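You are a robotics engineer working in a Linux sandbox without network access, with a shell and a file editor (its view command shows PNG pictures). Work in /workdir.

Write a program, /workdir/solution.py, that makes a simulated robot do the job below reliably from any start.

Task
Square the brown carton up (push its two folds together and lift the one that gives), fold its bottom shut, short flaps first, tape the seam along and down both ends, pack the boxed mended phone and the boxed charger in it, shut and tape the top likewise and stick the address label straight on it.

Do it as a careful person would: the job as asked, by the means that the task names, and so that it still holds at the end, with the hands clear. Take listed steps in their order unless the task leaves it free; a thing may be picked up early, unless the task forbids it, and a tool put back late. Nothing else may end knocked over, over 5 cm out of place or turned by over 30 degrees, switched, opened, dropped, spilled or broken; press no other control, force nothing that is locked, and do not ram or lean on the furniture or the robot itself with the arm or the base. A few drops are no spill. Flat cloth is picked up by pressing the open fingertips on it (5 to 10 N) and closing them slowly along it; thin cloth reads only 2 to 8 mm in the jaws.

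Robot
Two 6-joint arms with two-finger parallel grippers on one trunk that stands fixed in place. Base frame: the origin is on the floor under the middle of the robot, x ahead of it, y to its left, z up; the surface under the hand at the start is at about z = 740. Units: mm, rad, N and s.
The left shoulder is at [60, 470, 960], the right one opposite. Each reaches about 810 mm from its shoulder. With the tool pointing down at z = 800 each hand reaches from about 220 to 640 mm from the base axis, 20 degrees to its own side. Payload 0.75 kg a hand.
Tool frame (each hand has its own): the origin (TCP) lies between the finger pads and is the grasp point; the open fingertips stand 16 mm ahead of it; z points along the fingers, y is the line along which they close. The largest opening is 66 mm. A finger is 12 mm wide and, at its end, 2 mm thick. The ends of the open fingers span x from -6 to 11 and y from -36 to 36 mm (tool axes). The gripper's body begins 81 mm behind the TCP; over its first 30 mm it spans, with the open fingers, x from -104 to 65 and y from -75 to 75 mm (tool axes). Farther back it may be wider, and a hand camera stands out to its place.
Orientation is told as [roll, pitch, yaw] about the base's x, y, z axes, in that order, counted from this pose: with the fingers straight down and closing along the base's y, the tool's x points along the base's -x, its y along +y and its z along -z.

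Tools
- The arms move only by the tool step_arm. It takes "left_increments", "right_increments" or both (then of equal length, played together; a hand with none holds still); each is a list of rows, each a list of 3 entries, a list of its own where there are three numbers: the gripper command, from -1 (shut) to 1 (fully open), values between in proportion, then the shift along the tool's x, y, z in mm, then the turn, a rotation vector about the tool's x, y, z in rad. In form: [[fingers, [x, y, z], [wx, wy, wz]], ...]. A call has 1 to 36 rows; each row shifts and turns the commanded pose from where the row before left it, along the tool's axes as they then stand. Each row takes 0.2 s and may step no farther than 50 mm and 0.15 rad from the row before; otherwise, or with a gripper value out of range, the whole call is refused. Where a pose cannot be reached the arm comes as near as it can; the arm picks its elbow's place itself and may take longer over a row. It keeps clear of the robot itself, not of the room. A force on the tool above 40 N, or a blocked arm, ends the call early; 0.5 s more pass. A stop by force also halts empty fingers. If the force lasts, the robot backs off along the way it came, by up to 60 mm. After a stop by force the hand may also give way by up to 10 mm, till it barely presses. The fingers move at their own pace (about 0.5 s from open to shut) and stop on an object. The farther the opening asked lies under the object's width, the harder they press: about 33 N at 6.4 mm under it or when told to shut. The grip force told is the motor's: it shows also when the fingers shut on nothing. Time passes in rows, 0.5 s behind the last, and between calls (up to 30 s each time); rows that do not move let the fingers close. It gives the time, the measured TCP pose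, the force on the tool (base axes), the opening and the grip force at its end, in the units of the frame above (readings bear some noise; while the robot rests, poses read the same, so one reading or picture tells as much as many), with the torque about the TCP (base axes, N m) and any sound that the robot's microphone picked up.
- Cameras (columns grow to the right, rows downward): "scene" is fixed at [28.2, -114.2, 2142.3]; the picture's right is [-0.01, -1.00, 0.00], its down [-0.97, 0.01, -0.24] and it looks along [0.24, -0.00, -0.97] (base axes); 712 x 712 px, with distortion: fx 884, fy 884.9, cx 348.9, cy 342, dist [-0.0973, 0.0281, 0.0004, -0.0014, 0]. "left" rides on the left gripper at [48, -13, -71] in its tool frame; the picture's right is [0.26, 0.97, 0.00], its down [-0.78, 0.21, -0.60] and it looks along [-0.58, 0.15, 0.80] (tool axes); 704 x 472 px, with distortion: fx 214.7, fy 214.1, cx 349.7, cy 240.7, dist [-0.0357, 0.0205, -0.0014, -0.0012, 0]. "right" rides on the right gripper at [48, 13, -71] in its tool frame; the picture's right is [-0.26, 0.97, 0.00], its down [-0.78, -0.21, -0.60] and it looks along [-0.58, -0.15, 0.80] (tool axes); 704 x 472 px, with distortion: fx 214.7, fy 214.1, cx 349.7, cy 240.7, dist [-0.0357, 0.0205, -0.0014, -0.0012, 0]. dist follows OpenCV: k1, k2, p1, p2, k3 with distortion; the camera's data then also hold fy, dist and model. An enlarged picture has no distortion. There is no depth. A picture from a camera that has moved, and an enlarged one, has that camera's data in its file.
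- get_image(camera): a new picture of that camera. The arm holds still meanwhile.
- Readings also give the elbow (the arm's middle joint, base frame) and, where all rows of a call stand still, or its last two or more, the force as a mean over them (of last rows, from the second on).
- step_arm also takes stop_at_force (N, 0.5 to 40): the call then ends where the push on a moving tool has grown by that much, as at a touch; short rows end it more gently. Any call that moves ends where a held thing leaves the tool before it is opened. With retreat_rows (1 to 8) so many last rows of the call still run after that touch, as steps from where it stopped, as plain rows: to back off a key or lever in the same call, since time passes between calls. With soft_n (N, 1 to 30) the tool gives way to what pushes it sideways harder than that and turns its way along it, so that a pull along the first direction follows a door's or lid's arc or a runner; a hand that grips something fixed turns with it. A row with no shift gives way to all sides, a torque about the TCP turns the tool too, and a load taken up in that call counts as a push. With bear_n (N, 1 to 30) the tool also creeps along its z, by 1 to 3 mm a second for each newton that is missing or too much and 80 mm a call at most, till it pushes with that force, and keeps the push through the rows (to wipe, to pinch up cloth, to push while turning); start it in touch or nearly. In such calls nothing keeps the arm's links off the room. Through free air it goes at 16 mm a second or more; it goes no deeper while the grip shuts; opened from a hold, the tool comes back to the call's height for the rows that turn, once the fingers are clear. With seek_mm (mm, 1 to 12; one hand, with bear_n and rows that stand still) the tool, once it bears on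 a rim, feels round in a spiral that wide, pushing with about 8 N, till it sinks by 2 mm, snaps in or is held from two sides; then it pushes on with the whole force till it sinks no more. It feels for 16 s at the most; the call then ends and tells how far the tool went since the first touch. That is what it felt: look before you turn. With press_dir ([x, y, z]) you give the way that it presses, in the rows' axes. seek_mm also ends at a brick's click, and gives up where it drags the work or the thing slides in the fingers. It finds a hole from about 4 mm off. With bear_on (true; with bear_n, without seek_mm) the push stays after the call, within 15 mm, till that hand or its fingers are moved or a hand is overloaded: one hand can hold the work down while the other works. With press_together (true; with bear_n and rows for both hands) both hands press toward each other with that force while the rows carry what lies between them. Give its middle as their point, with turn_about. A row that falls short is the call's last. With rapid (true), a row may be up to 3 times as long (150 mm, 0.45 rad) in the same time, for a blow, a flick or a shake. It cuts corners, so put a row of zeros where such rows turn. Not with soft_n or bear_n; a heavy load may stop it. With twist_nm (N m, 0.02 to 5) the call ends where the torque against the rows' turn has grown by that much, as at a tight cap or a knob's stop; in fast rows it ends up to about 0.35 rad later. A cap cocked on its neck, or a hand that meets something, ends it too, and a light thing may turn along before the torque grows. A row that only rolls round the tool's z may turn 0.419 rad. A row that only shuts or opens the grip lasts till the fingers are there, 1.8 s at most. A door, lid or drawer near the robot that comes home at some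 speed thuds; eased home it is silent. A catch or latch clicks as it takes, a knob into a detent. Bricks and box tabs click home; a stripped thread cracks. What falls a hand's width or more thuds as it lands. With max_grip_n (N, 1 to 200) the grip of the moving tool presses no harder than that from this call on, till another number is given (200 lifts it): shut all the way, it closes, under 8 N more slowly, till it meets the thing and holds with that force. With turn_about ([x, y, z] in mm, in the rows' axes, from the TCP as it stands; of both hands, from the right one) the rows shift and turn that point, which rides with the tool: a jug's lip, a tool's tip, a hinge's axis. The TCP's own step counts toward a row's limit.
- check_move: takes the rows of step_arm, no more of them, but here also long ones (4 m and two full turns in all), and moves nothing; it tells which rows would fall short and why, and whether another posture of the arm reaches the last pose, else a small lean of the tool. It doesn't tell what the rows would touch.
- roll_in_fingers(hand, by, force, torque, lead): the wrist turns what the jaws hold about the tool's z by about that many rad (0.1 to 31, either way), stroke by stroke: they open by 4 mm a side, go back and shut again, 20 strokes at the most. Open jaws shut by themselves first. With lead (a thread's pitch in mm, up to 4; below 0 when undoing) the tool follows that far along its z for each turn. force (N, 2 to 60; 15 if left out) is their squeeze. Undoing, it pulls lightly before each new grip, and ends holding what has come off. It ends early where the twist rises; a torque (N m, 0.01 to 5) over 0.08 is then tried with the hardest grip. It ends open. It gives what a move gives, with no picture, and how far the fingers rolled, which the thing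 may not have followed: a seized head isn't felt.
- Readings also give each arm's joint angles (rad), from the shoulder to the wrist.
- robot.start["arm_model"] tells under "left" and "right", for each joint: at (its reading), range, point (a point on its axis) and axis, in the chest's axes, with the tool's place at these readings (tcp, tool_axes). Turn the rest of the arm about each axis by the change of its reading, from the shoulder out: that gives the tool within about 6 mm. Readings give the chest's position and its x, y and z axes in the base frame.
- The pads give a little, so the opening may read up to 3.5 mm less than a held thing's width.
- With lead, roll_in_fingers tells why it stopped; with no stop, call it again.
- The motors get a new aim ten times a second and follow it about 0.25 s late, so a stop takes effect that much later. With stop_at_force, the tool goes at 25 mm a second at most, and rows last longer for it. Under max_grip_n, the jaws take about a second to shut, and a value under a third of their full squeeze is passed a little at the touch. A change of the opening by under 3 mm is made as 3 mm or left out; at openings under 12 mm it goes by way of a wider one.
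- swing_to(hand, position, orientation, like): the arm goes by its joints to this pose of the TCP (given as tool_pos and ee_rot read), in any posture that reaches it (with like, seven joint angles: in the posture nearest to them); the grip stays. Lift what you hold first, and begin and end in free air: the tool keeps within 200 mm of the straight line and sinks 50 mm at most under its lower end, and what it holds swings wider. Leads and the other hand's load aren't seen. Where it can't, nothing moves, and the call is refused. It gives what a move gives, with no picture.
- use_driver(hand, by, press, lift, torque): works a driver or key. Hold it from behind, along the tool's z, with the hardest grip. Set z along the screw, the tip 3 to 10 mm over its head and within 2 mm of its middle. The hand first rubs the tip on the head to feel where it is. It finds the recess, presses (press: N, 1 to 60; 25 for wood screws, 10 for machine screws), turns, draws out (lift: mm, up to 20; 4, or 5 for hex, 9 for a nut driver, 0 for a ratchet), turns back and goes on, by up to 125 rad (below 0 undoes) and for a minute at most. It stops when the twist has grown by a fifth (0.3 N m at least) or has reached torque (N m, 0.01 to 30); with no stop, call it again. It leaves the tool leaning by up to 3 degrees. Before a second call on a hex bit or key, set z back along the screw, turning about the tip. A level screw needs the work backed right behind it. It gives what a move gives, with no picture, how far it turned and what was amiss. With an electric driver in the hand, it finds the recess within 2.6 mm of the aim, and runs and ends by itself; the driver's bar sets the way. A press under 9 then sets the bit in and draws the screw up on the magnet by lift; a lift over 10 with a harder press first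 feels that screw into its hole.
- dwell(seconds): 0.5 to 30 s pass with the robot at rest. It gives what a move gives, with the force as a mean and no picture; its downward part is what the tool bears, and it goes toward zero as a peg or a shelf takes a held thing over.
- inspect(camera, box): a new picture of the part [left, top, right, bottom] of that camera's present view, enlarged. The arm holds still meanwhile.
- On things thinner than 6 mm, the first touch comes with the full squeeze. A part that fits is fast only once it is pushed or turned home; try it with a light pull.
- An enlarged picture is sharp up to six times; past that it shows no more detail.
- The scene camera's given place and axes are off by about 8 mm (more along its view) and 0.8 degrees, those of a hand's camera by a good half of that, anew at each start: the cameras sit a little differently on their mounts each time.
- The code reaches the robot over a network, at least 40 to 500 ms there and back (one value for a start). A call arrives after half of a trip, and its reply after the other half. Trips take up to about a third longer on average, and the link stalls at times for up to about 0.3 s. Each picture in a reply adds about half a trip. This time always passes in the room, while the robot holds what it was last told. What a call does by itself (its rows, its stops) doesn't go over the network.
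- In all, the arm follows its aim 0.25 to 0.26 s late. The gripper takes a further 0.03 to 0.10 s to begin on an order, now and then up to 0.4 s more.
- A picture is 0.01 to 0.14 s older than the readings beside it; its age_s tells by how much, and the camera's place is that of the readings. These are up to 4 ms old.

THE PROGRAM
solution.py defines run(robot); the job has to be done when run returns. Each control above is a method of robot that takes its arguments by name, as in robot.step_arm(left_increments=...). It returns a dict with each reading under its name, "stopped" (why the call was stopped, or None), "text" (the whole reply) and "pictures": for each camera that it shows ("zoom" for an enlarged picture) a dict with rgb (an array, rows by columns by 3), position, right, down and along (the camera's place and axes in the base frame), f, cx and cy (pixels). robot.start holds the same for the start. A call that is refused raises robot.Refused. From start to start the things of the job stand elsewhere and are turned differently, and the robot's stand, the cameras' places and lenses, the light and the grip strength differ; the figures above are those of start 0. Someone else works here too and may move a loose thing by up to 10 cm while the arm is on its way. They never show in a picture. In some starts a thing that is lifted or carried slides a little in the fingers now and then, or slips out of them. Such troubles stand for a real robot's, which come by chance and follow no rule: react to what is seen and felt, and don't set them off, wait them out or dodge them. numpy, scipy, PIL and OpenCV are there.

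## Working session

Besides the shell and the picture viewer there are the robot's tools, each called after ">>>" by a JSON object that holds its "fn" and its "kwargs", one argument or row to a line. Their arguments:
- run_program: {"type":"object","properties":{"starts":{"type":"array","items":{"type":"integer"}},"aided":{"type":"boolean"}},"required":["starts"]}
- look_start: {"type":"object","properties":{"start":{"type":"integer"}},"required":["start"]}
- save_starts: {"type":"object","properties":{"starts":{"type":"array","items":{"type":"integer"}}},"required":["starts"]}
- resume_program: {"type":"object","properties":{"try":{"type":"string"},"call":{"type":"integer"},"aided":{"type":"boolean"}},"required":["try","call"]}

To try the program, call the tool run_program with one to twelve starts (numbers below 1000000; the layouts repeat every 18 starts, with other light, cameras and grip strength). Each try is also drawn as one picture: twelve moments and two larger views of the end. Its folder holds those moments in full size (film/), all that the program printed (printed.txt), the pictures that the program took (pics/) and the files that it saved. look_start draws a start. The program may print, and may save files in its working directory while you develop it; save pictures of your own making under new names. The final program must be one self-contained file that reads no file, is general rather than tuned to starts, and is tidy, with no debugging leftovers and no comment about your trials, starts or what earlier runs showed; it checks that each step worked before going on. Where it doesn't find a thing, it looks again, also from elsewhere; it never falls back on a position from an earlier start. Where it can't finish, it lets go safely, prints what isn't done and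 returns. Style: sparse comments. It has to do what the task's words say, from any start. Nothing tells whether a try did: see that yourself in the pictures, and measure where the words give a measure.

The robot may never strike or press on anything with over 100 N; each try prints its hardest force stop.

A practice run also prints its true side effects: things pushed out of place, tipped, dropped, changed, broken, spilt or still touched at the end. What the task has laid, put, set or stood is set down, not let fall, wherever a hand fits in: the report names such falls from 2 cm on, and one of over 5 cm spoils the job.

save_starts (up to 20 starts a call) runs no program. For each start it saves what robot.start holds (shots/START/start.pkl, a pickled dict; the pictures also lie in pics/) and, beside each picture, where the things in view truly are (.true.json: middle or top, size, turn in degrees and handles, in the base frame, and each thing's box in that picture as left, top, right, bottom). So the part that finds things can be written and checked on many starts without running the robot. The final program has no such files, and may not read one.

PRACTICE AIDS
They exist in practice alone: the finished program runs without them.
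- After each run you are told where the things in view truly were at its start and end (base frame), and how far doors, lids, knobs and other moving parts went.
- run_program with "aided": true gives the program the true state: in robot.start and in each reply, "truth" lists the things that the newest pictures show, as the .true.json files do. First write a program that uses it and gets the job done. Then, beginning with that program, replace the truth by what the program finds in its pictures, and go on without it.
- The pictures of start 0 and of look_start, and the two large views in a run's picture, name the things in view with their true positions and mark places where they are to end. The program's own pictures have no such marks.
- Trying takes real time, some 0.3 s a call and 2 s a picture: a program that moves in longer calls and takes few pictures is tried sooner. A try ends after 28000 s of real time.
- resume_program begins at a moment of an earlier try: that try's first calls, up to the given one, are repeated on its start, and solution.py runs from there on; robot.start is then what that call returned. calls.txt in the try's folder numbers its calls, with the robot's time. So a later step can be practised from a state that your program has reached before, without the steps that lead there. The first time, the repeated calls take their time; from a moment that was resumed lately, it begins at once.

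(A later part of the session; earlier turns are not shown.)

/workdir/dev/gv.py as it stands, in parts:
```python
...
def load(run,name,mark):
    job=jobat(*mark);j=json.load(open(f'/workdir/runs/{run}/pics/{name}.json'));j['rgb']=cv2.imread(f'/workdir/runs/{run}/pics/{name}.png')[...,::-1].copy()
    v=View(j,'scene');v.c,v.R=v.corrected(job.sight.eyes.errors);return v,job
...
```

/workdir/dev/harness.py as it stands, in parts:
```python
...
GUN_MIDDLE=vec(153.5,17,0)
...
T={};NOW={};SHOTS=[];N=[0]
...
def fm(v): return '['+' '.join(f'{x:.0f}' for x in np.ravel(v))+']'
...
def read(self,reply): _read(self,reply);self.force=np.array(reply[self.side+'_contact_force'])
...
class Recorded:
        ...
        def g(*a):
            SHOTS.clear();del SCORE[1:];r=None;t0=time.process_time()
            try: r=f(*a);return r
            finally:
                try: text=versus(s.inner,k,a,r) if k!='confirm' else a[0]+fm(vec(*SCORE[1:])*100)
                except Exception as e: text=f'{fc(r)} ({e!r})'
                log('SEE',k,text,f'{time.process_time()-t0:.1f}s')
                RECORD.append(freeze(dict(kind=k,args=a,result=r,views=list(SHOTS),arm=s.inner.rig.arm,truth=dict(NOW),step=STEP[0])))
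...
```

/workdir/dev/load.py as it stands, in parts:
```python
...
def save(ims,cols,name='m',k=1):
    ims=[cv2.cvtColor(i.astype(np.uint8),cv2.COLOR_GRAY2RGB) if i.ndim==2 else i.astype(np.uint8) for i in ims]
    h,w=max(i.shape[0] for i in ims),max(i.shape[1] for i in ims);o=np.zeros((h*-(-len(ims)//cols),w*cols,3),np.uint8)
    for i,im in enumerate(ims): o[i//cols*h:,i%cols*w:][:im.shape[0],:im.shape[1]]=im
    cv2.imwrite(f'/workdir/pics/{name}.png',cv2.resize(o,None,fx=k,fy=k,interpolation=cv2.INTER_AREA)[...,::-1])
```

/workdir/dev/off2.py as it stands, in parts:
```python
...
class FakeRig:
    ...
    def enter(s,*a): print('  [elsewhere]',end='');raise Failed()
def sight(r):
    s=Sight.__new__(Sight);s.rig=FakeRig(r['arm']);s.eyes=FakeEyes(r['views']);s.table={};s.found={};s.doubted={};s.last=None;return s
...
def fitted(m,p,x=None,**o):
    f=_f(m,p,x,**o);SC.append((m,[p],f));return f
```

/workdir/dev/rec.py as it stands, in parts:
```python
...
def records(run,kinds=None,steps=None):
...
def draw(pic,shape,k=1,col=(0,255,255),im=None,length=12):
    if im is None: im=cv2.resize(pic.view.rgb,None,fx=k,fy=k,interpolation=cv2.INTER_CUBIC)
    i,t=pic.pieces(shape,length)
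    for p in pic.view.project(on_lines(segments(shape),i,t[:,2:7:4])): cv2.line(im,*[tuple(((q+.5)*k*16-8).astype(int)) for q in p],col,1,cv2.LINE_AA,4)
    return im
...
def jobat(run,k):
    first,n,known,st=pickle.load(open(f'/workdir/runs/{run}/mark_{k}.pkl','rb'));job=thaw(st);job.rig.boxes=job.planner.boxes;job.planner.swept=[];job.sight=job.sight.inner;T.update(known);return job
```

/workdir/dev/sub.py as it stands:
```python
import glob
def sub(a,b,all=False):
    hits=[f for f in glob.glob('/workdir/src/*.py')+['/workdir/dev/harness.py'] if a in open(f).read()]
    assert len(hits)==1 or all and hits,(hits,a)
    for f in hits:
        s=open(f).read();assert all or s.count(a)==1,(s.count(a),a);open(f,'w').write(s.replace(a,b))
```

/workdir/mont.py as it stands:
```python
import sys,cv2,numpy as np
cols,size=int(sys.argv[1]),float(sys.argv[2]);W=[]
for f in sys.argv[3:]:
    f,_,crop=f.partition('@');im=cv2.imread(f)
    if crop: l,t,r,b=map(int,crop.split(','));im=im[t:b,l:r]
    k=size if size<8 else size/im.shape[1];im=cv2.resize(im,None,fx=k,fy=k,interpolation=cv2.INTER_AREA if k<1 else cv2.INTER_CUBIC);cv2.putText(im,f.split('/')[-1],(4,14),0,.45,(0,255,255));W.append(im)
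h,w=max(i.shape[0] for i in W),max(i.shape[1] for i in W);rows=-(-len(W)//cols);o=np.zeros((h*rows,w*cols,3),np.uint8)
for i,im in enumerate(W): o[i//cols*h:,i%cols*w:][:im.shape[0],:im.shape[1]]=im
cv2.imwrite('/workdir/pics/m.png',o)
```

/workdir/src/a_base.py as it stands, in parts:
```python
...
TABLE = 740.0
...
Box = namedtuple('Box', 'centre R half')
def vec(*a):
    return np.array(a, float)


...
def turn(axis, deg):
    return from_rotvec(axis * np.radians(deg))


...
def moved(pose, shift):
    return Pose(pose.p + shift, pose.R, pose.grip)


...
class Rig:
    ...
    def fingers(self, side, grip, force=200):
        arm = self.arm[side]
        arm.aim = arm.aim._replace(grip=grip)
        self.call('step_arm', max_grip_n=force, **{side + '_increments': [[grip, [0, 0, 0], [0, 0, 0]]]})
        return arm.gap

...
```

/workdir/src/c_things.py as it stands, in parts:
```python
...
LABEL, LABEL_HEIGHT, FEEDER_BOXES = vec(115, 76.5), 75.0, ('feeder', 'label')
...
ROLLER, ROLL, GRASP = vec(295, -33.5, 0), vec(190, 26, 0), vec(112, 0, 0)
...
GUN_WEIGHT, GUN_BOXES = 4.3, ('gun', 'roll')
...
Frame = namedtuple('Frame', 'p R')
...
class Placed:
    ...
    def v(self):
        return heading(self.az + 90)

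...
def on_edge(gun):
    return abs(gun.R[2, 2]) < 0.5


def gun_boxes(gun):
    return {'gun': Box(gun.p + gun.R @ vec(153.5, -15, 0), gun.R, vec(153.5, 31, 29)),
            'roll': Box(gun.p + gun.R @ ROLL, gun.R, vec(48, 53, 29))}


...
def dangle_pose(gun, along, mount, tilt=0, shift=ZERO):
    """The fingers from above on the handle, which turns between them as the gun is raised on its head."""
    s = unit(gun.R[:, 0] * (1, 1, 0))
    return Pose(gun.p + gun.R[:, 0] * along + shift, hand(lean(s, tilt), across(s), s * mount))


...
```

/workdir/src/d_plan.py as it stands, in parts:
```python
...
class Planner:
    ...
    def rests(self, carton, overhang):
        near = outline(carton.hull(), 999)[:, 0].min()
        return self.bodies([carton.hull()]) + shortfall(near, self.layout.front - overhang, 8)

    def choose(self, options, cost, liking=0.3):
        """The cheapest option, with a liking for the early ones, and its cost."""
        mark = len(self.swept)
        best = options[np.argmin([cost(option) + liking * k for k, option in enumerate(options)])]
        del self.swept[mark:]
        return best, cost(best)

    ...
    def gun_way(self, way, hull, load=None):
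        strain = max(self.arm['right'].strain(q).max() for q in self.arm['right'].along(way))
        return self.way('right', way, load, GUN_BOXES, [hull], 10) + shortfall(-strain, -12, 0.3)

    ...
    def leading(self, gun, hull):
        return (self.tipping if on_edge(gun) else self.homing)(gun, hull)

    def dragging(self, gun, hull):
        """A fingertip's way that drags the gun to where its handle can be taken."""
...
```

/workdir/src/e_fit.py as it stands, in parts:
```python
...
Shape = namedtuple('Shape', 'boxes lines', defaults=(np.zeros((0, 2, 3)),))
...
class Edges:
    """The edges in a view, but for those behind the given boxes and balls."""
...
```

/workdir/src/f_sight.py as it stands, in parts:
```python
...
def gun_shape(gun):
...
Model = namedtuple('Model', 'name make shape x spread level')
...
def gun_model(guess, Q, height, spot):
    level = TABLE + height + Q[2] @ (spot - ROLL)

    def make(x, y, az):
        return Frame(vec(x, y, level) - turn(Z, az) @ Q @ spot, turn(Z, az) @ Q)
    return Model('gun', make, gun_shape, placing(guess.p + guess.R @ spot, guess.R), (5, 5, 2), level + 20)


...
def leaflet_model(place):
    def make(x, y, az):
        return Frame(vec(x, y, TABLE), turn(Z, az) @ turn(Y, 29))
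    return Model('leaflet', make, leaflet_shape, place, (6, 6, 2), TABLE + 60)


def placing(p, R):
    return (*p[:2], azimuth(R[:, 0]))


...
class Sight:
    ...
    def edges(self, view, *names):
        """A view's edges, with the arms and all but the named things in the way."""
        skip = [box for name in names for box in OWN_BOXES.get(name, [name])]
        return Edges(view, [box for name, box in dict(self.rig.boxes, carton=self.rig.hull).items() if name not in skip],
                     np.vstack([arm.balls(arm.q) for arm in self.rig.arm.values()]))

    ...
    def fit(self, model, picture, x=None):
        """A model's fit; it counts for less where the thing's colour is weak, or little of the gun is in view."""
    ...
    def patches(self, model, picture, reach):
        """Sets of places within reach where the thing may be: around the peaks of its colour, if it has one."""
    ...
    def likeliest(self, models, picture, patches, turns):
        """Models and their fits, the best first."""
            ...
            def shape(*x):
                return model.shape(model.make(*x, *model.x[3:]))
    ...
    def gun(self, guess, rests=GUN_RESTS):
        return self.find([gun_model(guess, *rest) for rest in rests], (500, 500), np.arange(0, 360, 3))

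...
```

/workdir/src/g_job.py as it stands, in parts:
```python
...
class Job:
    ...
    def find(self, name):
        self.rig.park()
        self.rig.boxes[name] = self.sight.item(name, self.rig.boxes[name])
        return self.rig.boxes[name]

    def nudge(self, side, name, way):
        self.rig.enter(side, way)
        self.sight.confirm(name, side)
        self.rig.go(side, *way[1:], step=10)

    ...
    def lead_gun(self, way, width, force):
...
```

```bash
cd /workdir; cat src/e_fit.py; sed -n 1,60p dev/drops.py
```

```text
# ----------------------------------------------- fitting shapes to pictures

CORNERS = np.array(list(product((-1, 1), repeat=3)))
EDGES = np.array([(i, j) for i in range(8) for j in range(i) if i ^ j in (1, 2, 4)])

FAINT = 0.012

Shape = namedtuple('Shape', 'boxes lines', defaults=(np.zeros((0, 2, 3)),))
Fit = namedtuple('Fit', 'x score weight', defaults=(0,))  # the edges' support: its mean, and its sum beyond chance


def segments(shape):
    return np.vstack([shape.lines] + [(box.centre + CORNERS * box.half @ box.R.T)[EDGES] for box in shape.boxes])


def polyline(points):
    return np.stack([points[:-1], points[1:]], 1)


def arc(centre, R, radius, count, first=0, last=360):
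    return polyline(centre + np.array([heading(a) for a in np.linspace(first, last, count + 1)]) * radius @ R.T)


def hidden(points, eye, boxes, balls=()):
    """Which points lie behind boxes or balls."""
    out = np.zeros(points.shape[:-1], bool)
    for box in boxes:
        t = (np.array([side * (box.half - 0.4) - (points - box.centre) @ box.R for side in (-1, 1)])
             / ((eye - points) @ box.R + 1e-9))
        out |= np.maximum(t.min(0).max(-1), 0) < np.minimum(t.max(0).min(-1), 1)
    rays, far = unit(points - eye), norm(points - eye)
    for *centre, radius in balls:
        along = rays @ (centre - eye)
        out |= norm(centre - eye) ** 2 - along ** 2 + (along - np.clip(along, 0, far)) ** 2 < radius ** 2
    return out


def tones(rgb):
    """Brightness and two colour differences, all independent of the light's strength."""
    r, g, b = np.moveaxis(np.log(cv2.GaussianBlur(rgb.astype(np.float32), (0, 0), 0.7) + 15), -1, 0)
    return np.dstack([(r + g + b) / 3, 2 * (r - g), 1.2 * (g - b)])


def sample(image, pixels):
    flat = pixels.reshape(-1, 2).astype(np.float32)
    padded = np.vstack([flat, np.zeros((-len(flat) % 1000, 2), np.float32)]).reshape(-1, 1000, 2)
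    values = cv2.remap(image, padded, None, cv2.INTER_LINEAR).reshape(padded.shape[0] * 1000, -1)
    return values[:len(flat)].reshape(pixels.shape[:-1] + (-1,))


class Edges:
    """The edges in a view, but for those behind the given boxes and balls."""

    def __init__(self, view, boxes=(), balls=()):
        self.view, self.image = view, tones(view.rgb)
        self.boxes, self.balls = list(boxes), [ball for ball in balls if norm(ball[:3] - view.c) > ball[3] + 5]

    def sees(self, points, boxes=()):
        return (self.view.inside(self.view.project(points), 4)
                & ~hidden(points, self.view.c, self.boxes + list(boxes), self.balls))

    def at(self, points):
        return sample(self.image, self.view.project(points))

    def pieces(self, shape, length):
        """The shape's edges in short pieces: the segment and the stretch of it for each one that is in view."""
        lines = segments(shape)
        counts = np.round(norm(lines[:, 1] - lines[:, 0]) / length + 0.1).astype(int)
        index = np.repeat(np.arange(len(lines)), counts)
        t = (np.concatenate([np.arange(n) for n in counts])[:, None] + np.linspace(0.1, 0.9, 9)) / counts[index, None]
        points = on_lines(lines, index, t[:, ::4])
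        pixels = self.view.project(points)
        seen = self.sees(points, shape.boxes).all(1) & (norm(pixels[:, 2] - pixels[:, 0]) > 4)
        if len(shape.boxes) > 1:
            seen &= (gaps_to(shape.boxes, np.c_[points[:, 1], np.zeros(len(t))][:, None]) < 0.5).sum(1) < 2
        return index[seen], t[seen]

    def peaks(self, pixels, normals, reach):
        """Offsets and strengths of the edges that run along each piece."""
        offsets = np.arange(-16, 17)
        profile = sample(self.image, pixels[:, :, None] + normals[:, None, None] * offsets[:, None]).mean(1)
        slope = norm(profile[:, 2:] - profile[:, :-2]) / 2
        before, here, after = slope[:, :-2], slope[:, 1:-1], slope[:, 2:]
        faint = FAINT ** 2 + (3 * np.percentile(slope, 30, axis=1, keepdims=True)) ** 2
        strength = (here > before) * (here >= after) * (abs(offsets[2:-2]) <= reach) * here ** 2 / (here ** 2 + faint)
        places = offsets[2:-2] + np.clip((after - before) / (4 * here - 2 * after - 2 * before + 1e-9), -0.5, 0.5)
        best = np.argsort(-strength, 1)[:, :8]
        return np.take_along_axis(places, best, 1), np.take_along_axis(strength, best, 1)

    def linearised(self, shapes, index, t, reach):
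        """Per piece: how it shifts from the first shape to the others, and the edges near it."""
        pixels = self.view.project(on_lines(segments(shapes[0]), index, t))
        normals = unit(pixels[:, -1] - pixels[:, 0]) @ [[0, 1], [-1, 0]]
        shifts = [((self.view.project(on_lines(segments(shape), index, t[:, 4:5]))[:, 0] - pixels[:, 4]) * normals).sum(1)
                  for shape in shapes[1:]]
        return np.array(shifts).reshape(-1, len(index)).T, *self.peaks(pixels, normals, reach)

    def directions(self, centre):
        """Each pixel's nearby edges as a vector of twice their angle; none where a level is hidden."""
        scale, level = self.view.f[0] / norm(self.view.c - centre), grid(centre, 450, 6)
        dy, dx = np.gradient(cv2.GaussianBlur(self.image, (0, 0), 1), axis=(0, 1))
        energy = cv2.GaussianBlur((dx * dx + dy * dy).sum(-1), (0, 0), 3) + (FAINT / 2) ** 2
        for pixel in self.view.project(level[hidden(level, self.view.c, self.boxes, self.balls)]).astype(int):
            cv2.circle(energy, pixel.tolist(), int(16 * scale + 1), 1e9, -1)
        return cv2.GaussianBlur(np.dstack([(dx * dx - dy * dy).sum(-1), 2 * (dx * dy).sum(-1)]) / energy[..., None],
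                                (0, 0), 2.5 * scale)


def on_lines(lines, index, t):
    return lines[index, None, 0] + (lines[index, None, 1] - lines[index, None, 0]) * t[..., None]


def refine(picture, shape, x, spread, rounds=((14, 2.5), (8, 1.5), (5, 0.9)), length=12, guess=None):
    """The parameters near x at which the shape's edges best lie on those of the picture."""
    random, spread = np.random.default_rng(0), vec(*spread)
    x, guess = vec(*x), vec(*x if guess is None else guess)
    for reach, width in rounds:
        shapes = [shape(*x + dx) for dx in np.vstack([0 * x, np.diag(spread * 0.05)])]
        index, t = picture.pieces(shapes[0], length)
        if not len(index):
            return Fit(x, 0)
        J, places, strengths = picture.linearised(shapes, index, t, reach)
        offsets = np.arange(-4 * reach - 4, 4 * reach + 5) / 4
        table = (strengths[..., None] * np.exp(-0.5 * ((offsets - places[..., None]) / width) ** 2)).max(1)
        table[:, [0, -1]] = 0

        def support(steps):
            columns = np.clip(np.rint((steps @ J.T / 0.05 - offsets[0]) * 4).astype(int), 0, len(offsets) - 1)
            return table[np.arange(len(J)), columns].sum(-1)

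        step, scatter = 0 * x, np.eye(len(x)) * min(1, reach / 10) ** 2
        for _ in range(9):
            steps = np.vstack([step, random.multivariate_normal(step, scatter, 500)])
            gain = support(steps) - 0.5 * ((steps + (x - guess) / spread) ** 2).sum(1)
            best = steps[np.argsort(-gain)[:40]]
            step, scatter = best[0], np.cov(best.T) * 1.2 + np.eye(len(x)) * 1e-5
        x = x + step * spread
    return Fit(x, support(step) / (len(J) + 6), support(step) - 0.2 * len(J))


def grid(centre, reach, step=5, axes=np.eye(3)):
    """Level points around a centre, as far as reach along the first two axes."""
    i, j = np.meshgrid(*[np.arange(-(k // step), k // step + 1) * step for k in np.broadcast_to(reach, 2)], indexing='ij')
    return centre + i[..., None] * axes[:, 0] + j[..., None] * axes[:, 1]


def search(picture, shape, places, azimuths, count=4):
    """The likeliest x, y and azimuth for a shape that keeps its form."""
    view, centre = picture.view, np.median(places, 0)
    field = picture.directions(centre)
    found = []
    for az in azimuths:
        placed = shape(*centre[:2], az)
        index, t = picture.pieces(placed, 12)
        if len(index) > 10:
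            ends = on_lines(segments(placed), index, t[:, 3:6:2])[::len(index) // 100 + 1]
            dx, dy = unit(np.diff(view.project(ends), axis=1)[:, 0]).T
            along = (sample(field, view.project(ends.mean(1) + (places - centre)[:, None]))
                     * np.c_[dy * dy - dx * dx, -2 * dx * dy])
            scores = along.sum(2).mean(1) * len(index) ** 0.5
            found += [(scores[k], *places[k, :2], az) for k in np.argsort(-scores)[:25]]
    out = []
    for _, *x in sorted(found, reverse=True):
        if len(out) < count and all(norm((vec(*x) - other) * (1, 1, 1.5)) > 18 for other in out):
            out.append(x)
    return out
_steps=Job.steps;DROP=[None];RND=np.random.default_rng(int(time.time()))
_play2=Rig.play
def play2(self,paths,**o):
    if DROP[0] is None or 'right' not in paths: return _play2(self,paths,**o)
    n=len(paths['right'])
    if n<DROP[0]: DROP[0]-=n;return _play2(self,paths,**o)
    _play2(self,{'right':paths['right'][:DROP[0]]},**o);DROP[0]=None
    z=[0,0,0];self.call('step_arm',right_increments=[[0.3,z,z]]*5+[[-1,z,z]]*4);log('DROPPED at',fm(self.arm['right'].p))
    raise Failed('drop')
Rig.play=play2
def steps(self):
    def make():
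        done=[]
        def drop():
            if not done:
                c=self.look().facing(0);self.note(c);self.restore_gun(self.planner.liftable);self.take_gun()
                self.rig.enter('right',[roller_pose(c,self.held_gun,-150,60,55)]);done.append(1)
                DROP[0]=int(RND.integers(3,22));self.return_gun();DROP[0]=None
            self.restore_gun(self.at_home)
        return drop
    return _steps(self)[:9]+[('drop',make()) for _ in range(DROPS)]
Job.steps=steps
```

```bash
cd /workdir; python3 mont.py 2 0.9 runs/111_start59/pics/{270_zoom,275_zoom,274_right,291_right}.png; python3 - <<'E'
import pickle
R=pickle.load(open('/workdir/runs/111_start59/record.pkl','rb'))
for f in R[-6:]:
    t=f[0]['truth'].get('red tape gun');print(f[0]['kind'],t)
E
```

```text
held_gun {'name': 'red tape gun', 'centre': [444.0, -368.0, 1066.0], 'size': [307.0, 125.0, 58.0], 'yaw': -16.0, 'tilt': 89, 'foot_top_z': [902.0, 1230.0], 'handles': [[406.0, -358.0, 1153.0]]}
gun {'name': 'red tape gun', 'centre': [652.0, -306.0, 819.0], 'size': [307.0, 125.0, 58.0], 'yaw': 178.0, 'tilt': 90, 'foot_top_z': [691.0, 947.0], 'handles': [[726.0, -308.0, 878.0]]}
gun {'name': 'red tape gun', 'centre': [652.0, -306.0, 819.0], 'size': [307.0, 125.0, 58.0], 'yaw': 178.0, 'tilt': 90, 'foot_top_z': [691.0, 947.0], 'handles': [[726.0, -308.0, 878.0]]}
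gun {'name': 'red tape gun', 'centre': [652.0, -306.0, 819.0], 'size': [307.0, 125.0, 58.0], 'yaw': 178.0, 'tilt': 90, 'foot_top_z': [691.0, 947.0], 'handles': [[726.0, -308.0, 878.0]]}
gun {'name': 'red tape gun', 'centre': [652.0, -306.0, 819.0], 'size': [307.0, 125.0, 58.0], 'yaw': 178.0, 'tilt': 90, 'foot_top_z': [691.0, 947.0], 'handles': [[726.0, -308.0, 878.0]]}
gun {'name': 'red tape gun', 'centre': [652.0, -306.0, 819.0], 'size': [307.0, 125.0, 58.0], 'yaw': 178.0, 'tilt': 90, 'foot_top_z': [691.0, 947.0], 'handles': [[726.0, -308.0, 878.0]]}
```

View /workdir/pics/m.png

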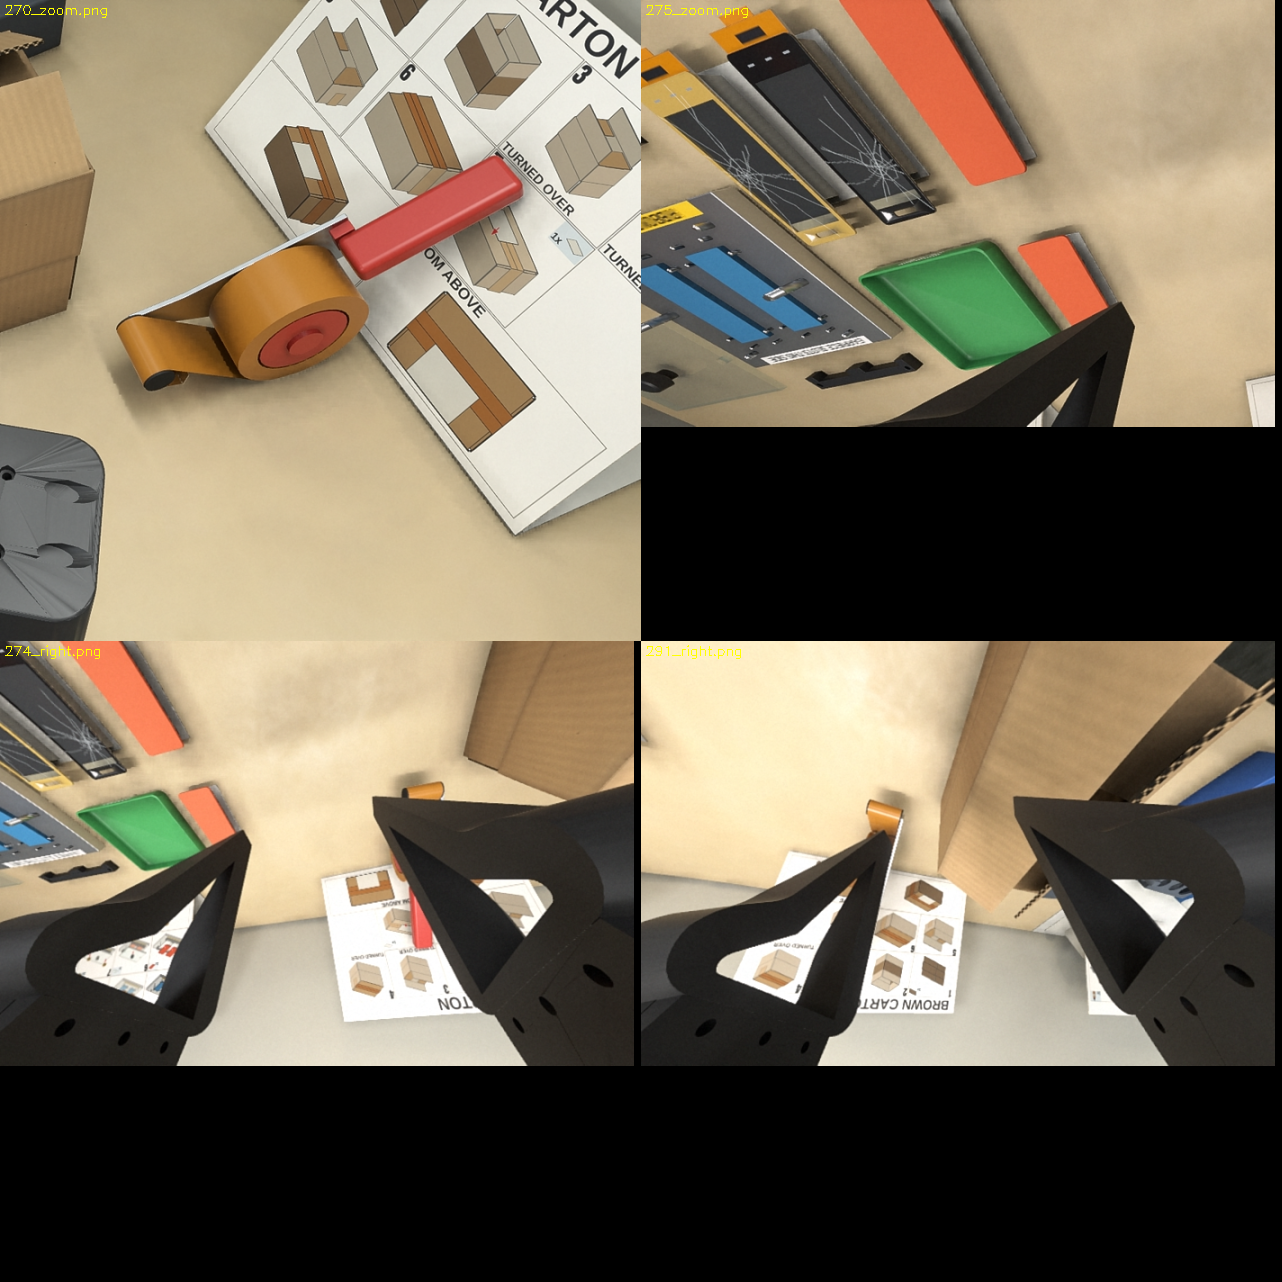

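```bash
cd /workdir; mkdir -p /tmp/src_bak && cp src/*.py /tmp/src_bak/; python3 - <<'E'
import sys
sys.path.insert(0,'dev')
from sub import sub
sub("""# How it can lie (on its plate, overturned, on edge roll down or up), the height of its roll and a red spot on it.
GUN_RESTS = [(np.eye(3), 29, ROLL), (turn(Y, -4) @ turn(X, 180), 29, X * 65),
             (turn(Y, -20) @ turn(X, -90), 54.5, X * 65), (turn(Y, -7) @ turn(X, 90), 59.5, X * 65)]
""","""# It may lie on its plate, overturned, on edge either way up, or with its handle propped up on something:
# its turn about the handle, its pitch, the height of its roll and a red spot on it.
GUN_RESTS = [(0, 0, 29, ROLL), (180, -4, 29, X * 65), (-90, -20, 54.5, X * 65), (90, -7, 59.5, X * 65),
             (-90, 5, 54.5, X * 65), (-90, 30, 54.5, X * 65)]
""")
sub("""def gun_model(guess, Q, height, spot):
    level = TABLE + height + Q[2] @ (spot - ROLL)

    def make(x, y, az):
        return Frame(vec(x, y, level) - turn(Z, az) @ Q @ spot, turn(Z, az) @ Q)
    return Model('gun', make, gun_shape, placing(guess.p + guess.R @ spot, guess.R), (5, 5, 2), level + 20)
""","""def gun_model(guess, roll, pitch, height, spot):
    def make(x, y, az, pitch=pitch):
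        R = turn(Z, az) @ turn(Y, pitch) @ turn(X, roll)
        return Frame(vec(x, y, TABLE + height + R[2] @ (spot - ROLL)) - R @ spot, R)
    x = placing(guess.p + guess.R @ spot, guess.R) + (pitch,) * (pitch > 0)
    p, R = make(*x)
    return Model('gun', make, gun_shape, x, (5, 5, 2, 6)[:len(x)], (p + R @ spot)[2] + 20)
""")
sub("""def nudging_way(side""","""def towing_way(gun, shift, tilt, mount):
    \"\"\"The head of a gun that stands on edge, drawn along and brought to the height at which it rests.\"\"\"
    pose = dangle_pose(gun, ROLLER[0], mount, -tilt, gun.R[:, 1] * ROLLER[1] + Z * 6)
    rise = Z * (TABLE + 150 - pose.p[2]) * (gun.R[2, 1] < 0)
    return [pose, moved(pose, shift / 2 + rise), moved(pose, shift + rise)]


def nudging_way(side""")
sub("""        \"\"\"A fingertip's way that drags the gun to where its handle can be taken.\"\"\"
        top = gun.p + gun.R @ ROLL + Z * (54 if on_edge(gun) else 28)

        def way(shift):
            return self.choose([nudging_way('right', top, shift, *k) for k in product((15, 25, 38), (1, -1))],
                               lambda way: self.gun_way(way, hull))
""","""        \"\"\"The hand's way that drags the gun to where its handle can be taken.\"\"\"
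        def way(shift):
            if on_edge(gun):
                ways = [towing_way(gun, shift, *k) for k in product((20, 35, 50, 5), (1, -1))]
            else:
                ways = [nudging_way('right', gun.p + gun.R @ ROLL + Z * 28, shift, *k) for k in product((15, 25, 38), (1, -1))]
            return self.choose(ways, lambda way: self.gun_way(way, hull))
""")
sub("""            if cost > 5 + planner.leading(self.gun_home, rig.hull)[1]:
                self.nudge('right', 'gun', planner.dragging(gun, rig.hull))
            elif on_edge(gun):
                self.lead_gun(way, 33, 200)
""","""            awkward = cost > 5 + planner.leading(self.gun_home, rig.hull)[1]
            if awkward and on_edge(gun):
                self.lead_gun(planner.dragging(gun, rig.hull), 54, 200)
            elif awkward:
                self.nudge('right', 'gun', planner.dragging(gun, rig.hull))
            elif on_edge(gun):
                self.lead_gun(way, 33, 200)
""")
sub("""        rig = self.rig
        rig.enter('right', [moved(way[0], Z * 80)._replace(grip=0.7)] + way)""","""        rig, opened = self.rig, 0.7 if width < 40 else 1.0
        rig.enter('right', [moved(way[0], Z * 80)._replace(grip=opened)] + way)""")
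sub("""        rig.fingers('right', 0.7)
""","""        rig.fingers('right', opened)
""")
E
cat dev/load.py; cat > dev/t59.py <<'E'
exec(open('off2.py').read())
job=jobat('111_start59',7)
r=records('111_start59',['gun'],[7])[1]
s=sight(r);s.rig.boxes=dict(job.rig.boxes);s.rig.hull=job.rig.hull;s.table=dict(job.sight.table)
t=time.time();g=s.gun(*r['args']);print(fm(g.p+g.R@GUN_MIDDLE),s.found['gun'][0].x,s.found['gun'][1],time.time()-t,fm(g.p+g.R@ROLLER))
cv2.imwrite('/workdir/pics/m.png',draw(s.near,gun_shape(g))[...,::-1])
P=job.planner;h=job.rig.hull;P.boxes.update(gun_boxes(g))
print(P.leading(g,h)[1],P.leading(job.gun_home,h)[1]);t=time.time()
w=P.dragging(g,h);print([(fm(p.p),p.R[:,2].round(2)) for p in w],P.gun_way(w,h),time.time()-t)
g2=g._replace(p=g.p+(w[-1].p-w[0].p)*(1,1,0));print(P.leading(g2,h)[1])
E
cd dev; python3 t59.py
```

```text
import glob,pickle,sys,time,os
for f in sorted(glob.glob('/workdir/src/*.py')): exec(compile(open(f).read(),f,'exec'))
np.set_printoptions(precision=1,suppress=True,linewidth=200)
def mkview(d): v=View.__new__(View);v.__dict__.update(d);return v
def survey(path):
    V,err,T=pickle.load(open(path,'rb'));return [mkview(d) for d in V],err,T
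def save(ims,cols,name='m',k=1):
    ims=[cv2.cvtColor(i.astype(np.uint8),cv2.COLOR_GRAY2RGB) if i.ndim==2 else i.astype(np.uint8) for i in ims]
    h,w=max(i.shape[0] for i in ims),max(i.shape[1] for i in ims);o=np.zeros((h*-(-len(ims)//cols),w*cols,3),np.uint8)
    for i,im in enumerate(ims): o[i//cols*h:,i%cols*w:][:im.shape[0],:im.shape[1]]=im
    cv2.imwrite(f'/workdir/pics/{name}.png',cv2.resize(o,None,fx=k,fy=k,interpolation=cv2.INTER_AREA)[...,::-1])
  [elsewhere]  [elsewhere]  [elsewhere]  [elsewhere]  [elsewhere]Traceback (most recent call last):
  File "/workdir/dev/t59.py", line 5, in <module>
    t=time.time();g=s.gun(*r['args']);print(fm(g.p+g.R@GUN_MIDDLE),s.found['gun'][0].x,s.found['gun'][1],time.time()-t,fm(g.p+g.R@ROLLER))
                    ~~~~~^^^^^^^^^^^^
  File "/workdir/src/f_sight.py", line 298, in gun
    return self.find([gun_model(guess, *rest) for rest in rests], (500, 500), np.arange(0, 360, 3))
           ~~~~~~~~~^^^^^^^^^^^^^^^^^^^^^^^^^^^^^^^^^^^^^^^^^^^^^^^^^^^^^^^^^^^^^^^^^^^^^^^^^^^^^^^
  File "/workdir/src/f_sight.py", line 244, in find
    raise Failed(f'the {model.name} was not found')
Failed: the gun was not found
```

View /workdir/pics/m.png

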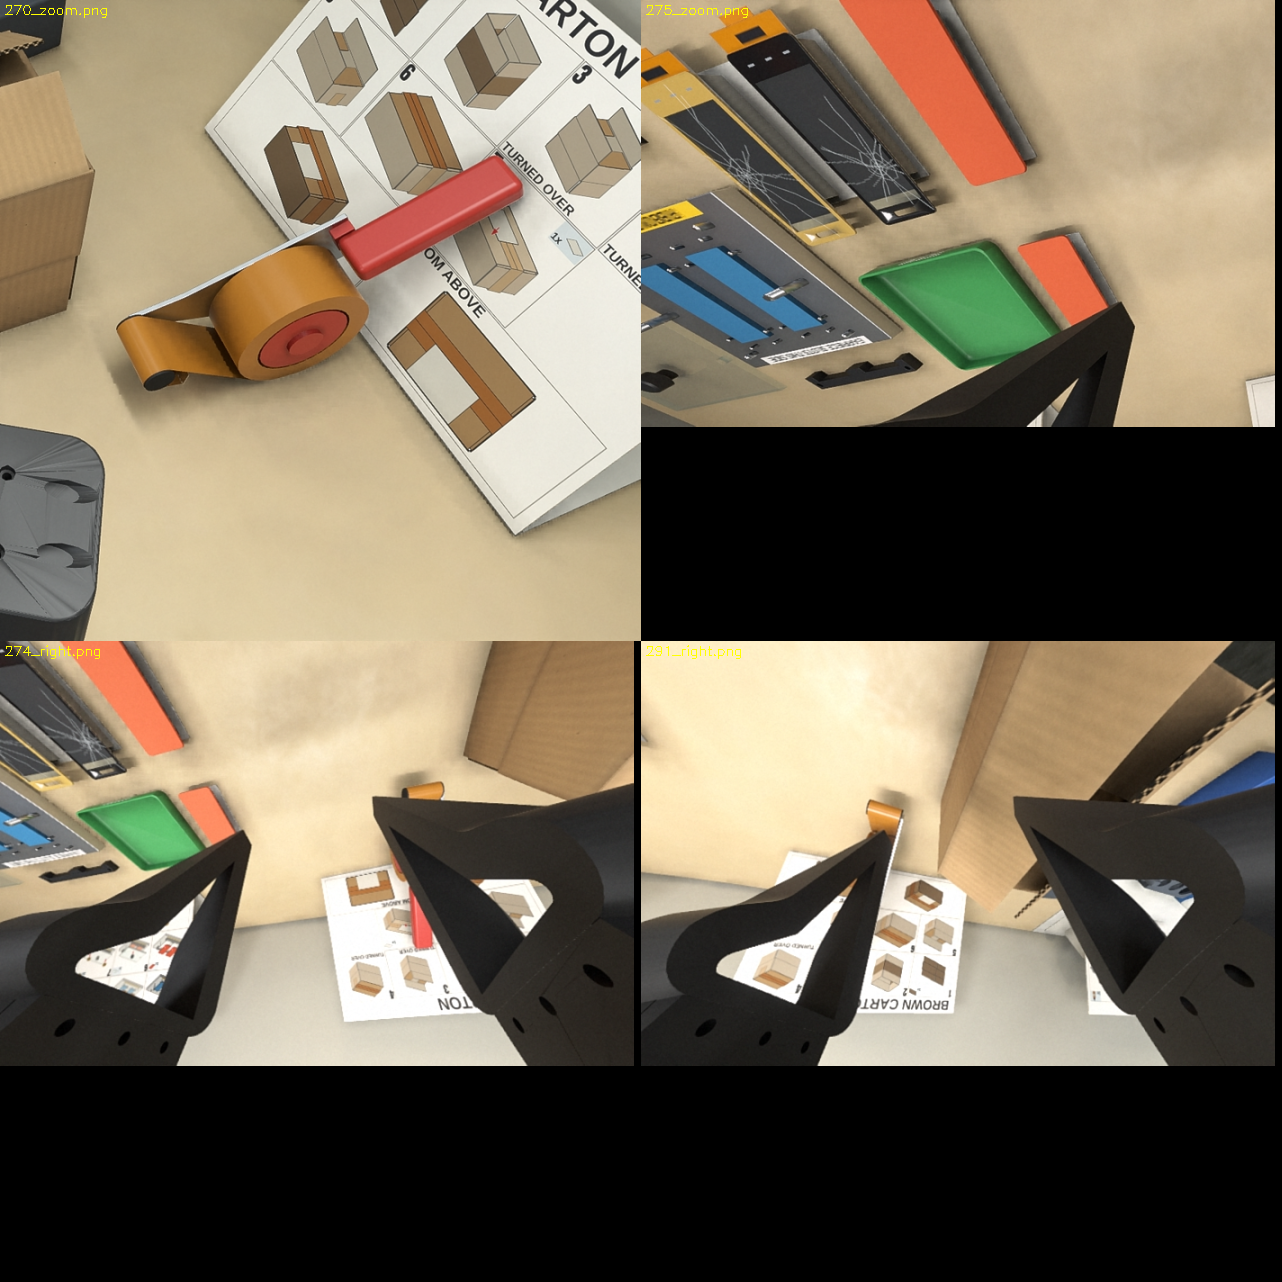

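```bash
cd /workdir/dev; cat > t59b.py <<'E'
exec(open('off2.py').read())
job=jobat('111_start59',7)
r=records('111_start59',['gun'],[7])[1]
s=sight(r);s.rig.boxes=dict(job.rig.boxes);s.rig.hull=job.rig.hull;s.table=dict(job.sight.table)
R=turn(Z,178)@turn(Y,28)@turn(X,-90);true=Frame(vec(652,-306,819)-R@GUN_MIDDLE,R);print('roll',true.p+R@ROLL,'roller',true.p+R@ROLLER)
print([(v.camera,round(v.f[0])) for v in r['views']])
m=gun_model(true,*GUN_RESTS[5]);ims=[]
for k in (1,2):
    pic=s.edges(r['views'][k],'gun');f=s.fit(m,pic);print(vec(*m.x),f.x,f.score,f.weight,fitted(m,pic).score)
    ims.append(draw(pic,m.shape(m.make(*f.x))))
pic=s.edges(r['views'][1],'gun');models=[gun_model(r['args'][0],*rest) for rest in GUN_RESTS]
print([(len(p),p.mean(0).round()) for p in s.patches(models[5],pic,(500,500))])
found=s.likeliest(models,pic,lambda model:s.patches(model,pic,(500,500)),np.arange(0,360,3))
for a,b in found[:6]: print([i for i,q in enumerate(models) if q is a],b.x.round(),round(b.score,2),round(b.weight))
save(ims,2,k=.8)
E
python3 t59b.py
```

```text
roll [ 624.  -305.   793.9] roller [ 503.4 -300.8  797.2]
[('scene', 1138), ('scene', 611), ('scene', 1294), ('right', 215), ('right', 340), ('left', 215), ('left', 759), ('left', 215), ('left', 525), ('right', 215), ('right', 346), ('right', 215), ('right', 341)]
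[ 722.1 -308.4  178.    30. ] [ 722.5 -310.5  178.3   29.2] 0.0 0.5814126517585636 0.11163037882265194
[ 722.1 -308.4  178.    30. ] [ 722.7 -311.4  178.4   28.8] 0.0 0.6150561474667748 0.11643659249525355
[(104, array([ 677., -327.,  900.])), (109, array([ 475., -644.,  900.]))]
[3] [ 507. -646.  180.] 0.03 3
[2] [ 508. -648.  181.] 0.03 3
[4] [ 470. -651.  180.    3.] 0.02 2
[5] [ 682. -306.  277.   32.] 0.01 3
[5] [ 674. -321.  269.   30.] 0.01 2
[2] [ 531. -648.  181.] 0.01 1
```

View /workdir/pics/m.png

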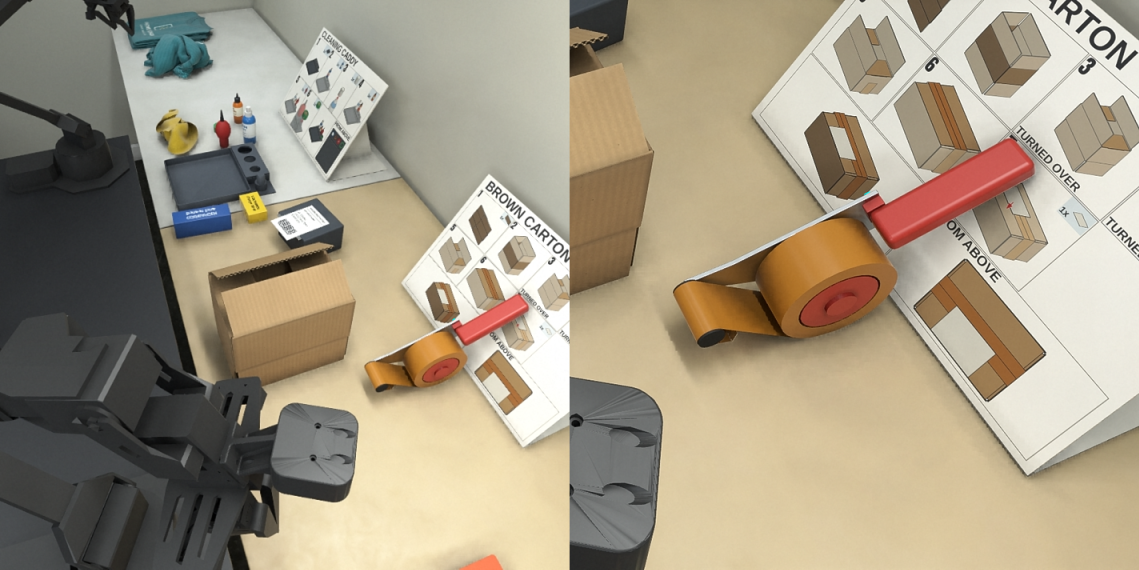

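```bash
cd /workdir/dev; for f in t59.py t59b.py; do sed -i 's/^s=sight(r);/[setattr(a,"q",PARK[k]) for k,a in r["arm"].items()];s=sight(r);/' $f; done; python3 t59.py; cp ../pics/m.png ../pics/a.png; python3 t59b.py
```

```text
  [elsewhere]  [elsewhere]  [elsewhere]  [elsewhere]  [elsewhere]roll [ 624.  -305.   793.9] roller [ 503.4 -300.8  797.2]
[('scene', 1138), ('scene', 611), ('scene', 1294), ('right', 215), ('right', 340), ('left', 215), ('left', 759), ('left', 215), ('left', 525), ('right', 215), ('right', 346), ('right', 215), ('right', 341)]
[ 722.1 -308.4  178.    30. ] [ 726.  -307.3  181.    22.2] 0.0 24.416671541887133 0.5224537714150991
[ 722.1 -308.4  178.    30. ] [ 725.5 -308.7  180.4   22.9] 0.0 25.112542317810234 0.5188338975708031
[(203, array([ 657., -331.,  900.])), (171, array([ 566., -382.,  900.])), (109, array([ 475., -644.,  900.]))]
[5] [ 699. -316.  178.   28.] 0.17 14
[4] [ 603. -351.   10.    4.] 0.14 8
[4] [ 598. -353.  367.    7.] 0.11 7
[5] [ 679. -321.  176.   30.] 0.11 9
[5] [ 637. -330.  175.   33.] 0.11 9
[5] [ 594. -384.  148.   34.] 0.03 4Traceback (most recent call last):
  File "/workdir/dev/t59.py", line 5, in <module>
    t=time.time();g=s.gun(*r['args']);print(fm(g.p+g.R@GUN_MIDDLE),s.found['gun'][0].x,s.found['gun'][1],time.time()-t,fm(g.p+g.R@ROLLER))
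                    ~~~~~^^^^^^^^^^^^
  File "/workdir/src/f_sight.py", line 298, in gun
    return self.find([gun_model(guess, *rest) for rest in rests], (500, 500), np.arange(0, 360, 3))
           ~~~~~~~~~^^^^^^^^^^^^^^^^^^^^^^^^^^^^^^^^^^^^^^^^^^^^^^^^^^^^^^^^^^^^^^^^^^^^^^^^^^^^^^^
  File "/workdir/src/f_sight.py", line 244, in find
    raise Failed(f'the {model.name} was not found')
Failed: the gun was not found
```

View /workdir/pics/m.png

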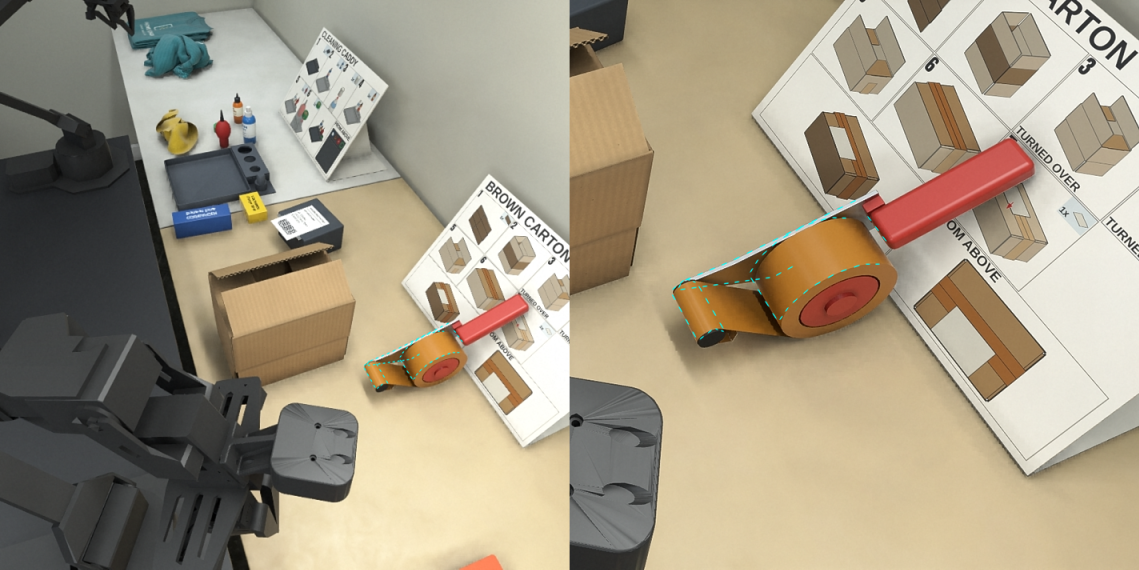

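```bash
cd /workdir/dev; cat > t59c.py <<'E'
exec(open('off2.py').read())
job=jobat('111_start59',7)
rs=records('111_start59',['gun'],[7]);r=rs[1];r0=records('111_start59',['survey'])[0]
b=job.rig.boxes['leaflet'];print(b)
ims=[]
for v in ([v for v in r0['views'] if v.camera=='scene' and v.f[0]<700][-1],r['views'][1]):
    pic=Edges(v);ims.append(draw(pic,Shape([b])))
save(ims,2,k=.85)
print([ (k,v) for k,v in T.items() if 'leaf' in k or 'instr' in k])
E
python3 t59c.py
```

```text
Box(centre=array([ 697.2, -293.5,  863.2]), R=array([[ 0.9,  0. ,  0.5],
       [-0. ,  1. , -0. ],
       [-0.5,  0. ,  0.9]]), half=array([ 24., 212., 154.]))
[('leaflet', {'name': 'leaflet', 'centre': [695.0, -291.0, 873.0], 'size': [420.0, 193.0, 265.0], 'yaw': -91.0, 'tilt': 0, 'foot_top_z': [740.0, 1005.0]})]
```

View /workdir/pics/m.png

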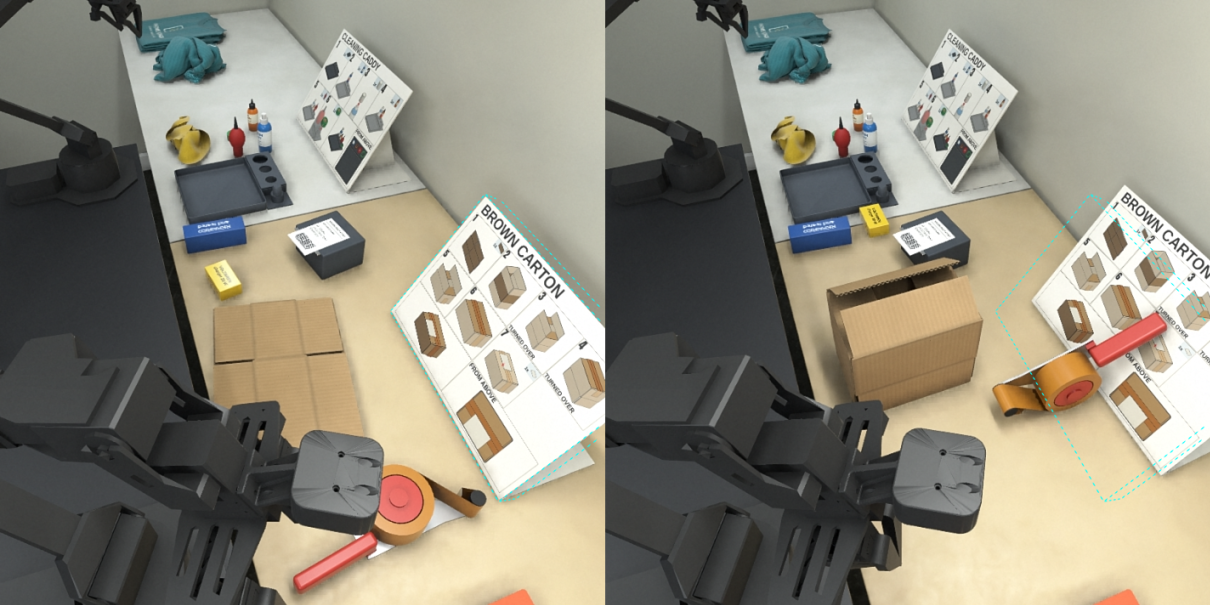

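```bash
cd /workdir; python3 - <<'E'
import sys
sys.path.insert(0,'dev')
from sub import sub
sub("""OWN_BOXES = {'gun': GUN_BOXES, 'label': FEEDER_BOXES}""","""NOT_HIDING = {'gun': GUN_BOXES + ('leaflet',), 'label': FEEDER_BOXES}""")
sub("OWN_BOXES.get","NOT_HIDING.get")
sub("""        leaflet = self.find([leaflet_model((650, -200, 0))], (180, 220), np.arange(-12, 13, 2))
        rig.boxes['leaflet'] = Box(leaflet.p + leaflet.R @ vec(22, 0, 153), leaflet.R, vec(24, 212, 154))
""","""        rig.boxes['leaflet'] = self.leaflet()
""")
sub("""    def label(self, guess):
""","""    def leaflet(self):
        p, R = self.find([leaflet_model((650, -200, 0))], (180, 220), np.arange(-12, 13, 2))
        return Box(p + R @ vec(22, 0, 153), R, vec(24, 212, 154))

    def label(self, guess):
""")
sub("""            way, cost = planner.leading(gun, rig.hull)
""","""            with suppress(Failed):
                rig.boxes['leaflet'] = self.sight.leaflet()  # a falling gun may have pushed it
            way, cost = planner.leading(gun, rig.hull)
""")
E
cd dev; sed -i 's/^P=job.planner;h=job.rig.hull;/P=job.planner;h=job.rig.hull;s.rig.boxes.update(gun_boxes(g));b=s.leaflet();print(b.centre,azimuth(b.R[:,0]),s.found["leaflet"][1]);P.boxes["leaflet"]=b;/' t59.py; python3 t59.py
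```

```text
  [elsewhere]  [elsewhere]  [elsewhere]  [elsewhere]  [elsewhere]Traceback (most recent call last):
  File "/workdir/dev/t59.py", line 5, in <module>
    t=time.time();g=s.gun(*r['args']);print(fm(g.p+g.R@GUN_MIDDLE),s.found['gun'][0].x,s.found['gun'][1],time.time()-t,fm(g.p+g.R@ROLLER))
                    ~~~~~^^^^^^^^^^^^
  File "/workdir/src/f_sight.py", line 297, in gun
    return self.find([gun_model(guess, *rest) for rest in rests], (500, 500), np.arange(0, 360, 3))
           ~~~~~~~~~^^^^^^^^^^^^^^^^^^^^^^^^^^^^^^^^^^^^^^^^^^^^^^^^^^^^^^^^^^^^^^^^^^^^^^^^^^^^^^^
  File "/workdir/src/f_sight.py", line 244, in find
    raise Failed(f'the {model.name} was not found')
Failed: the gun was not found
```

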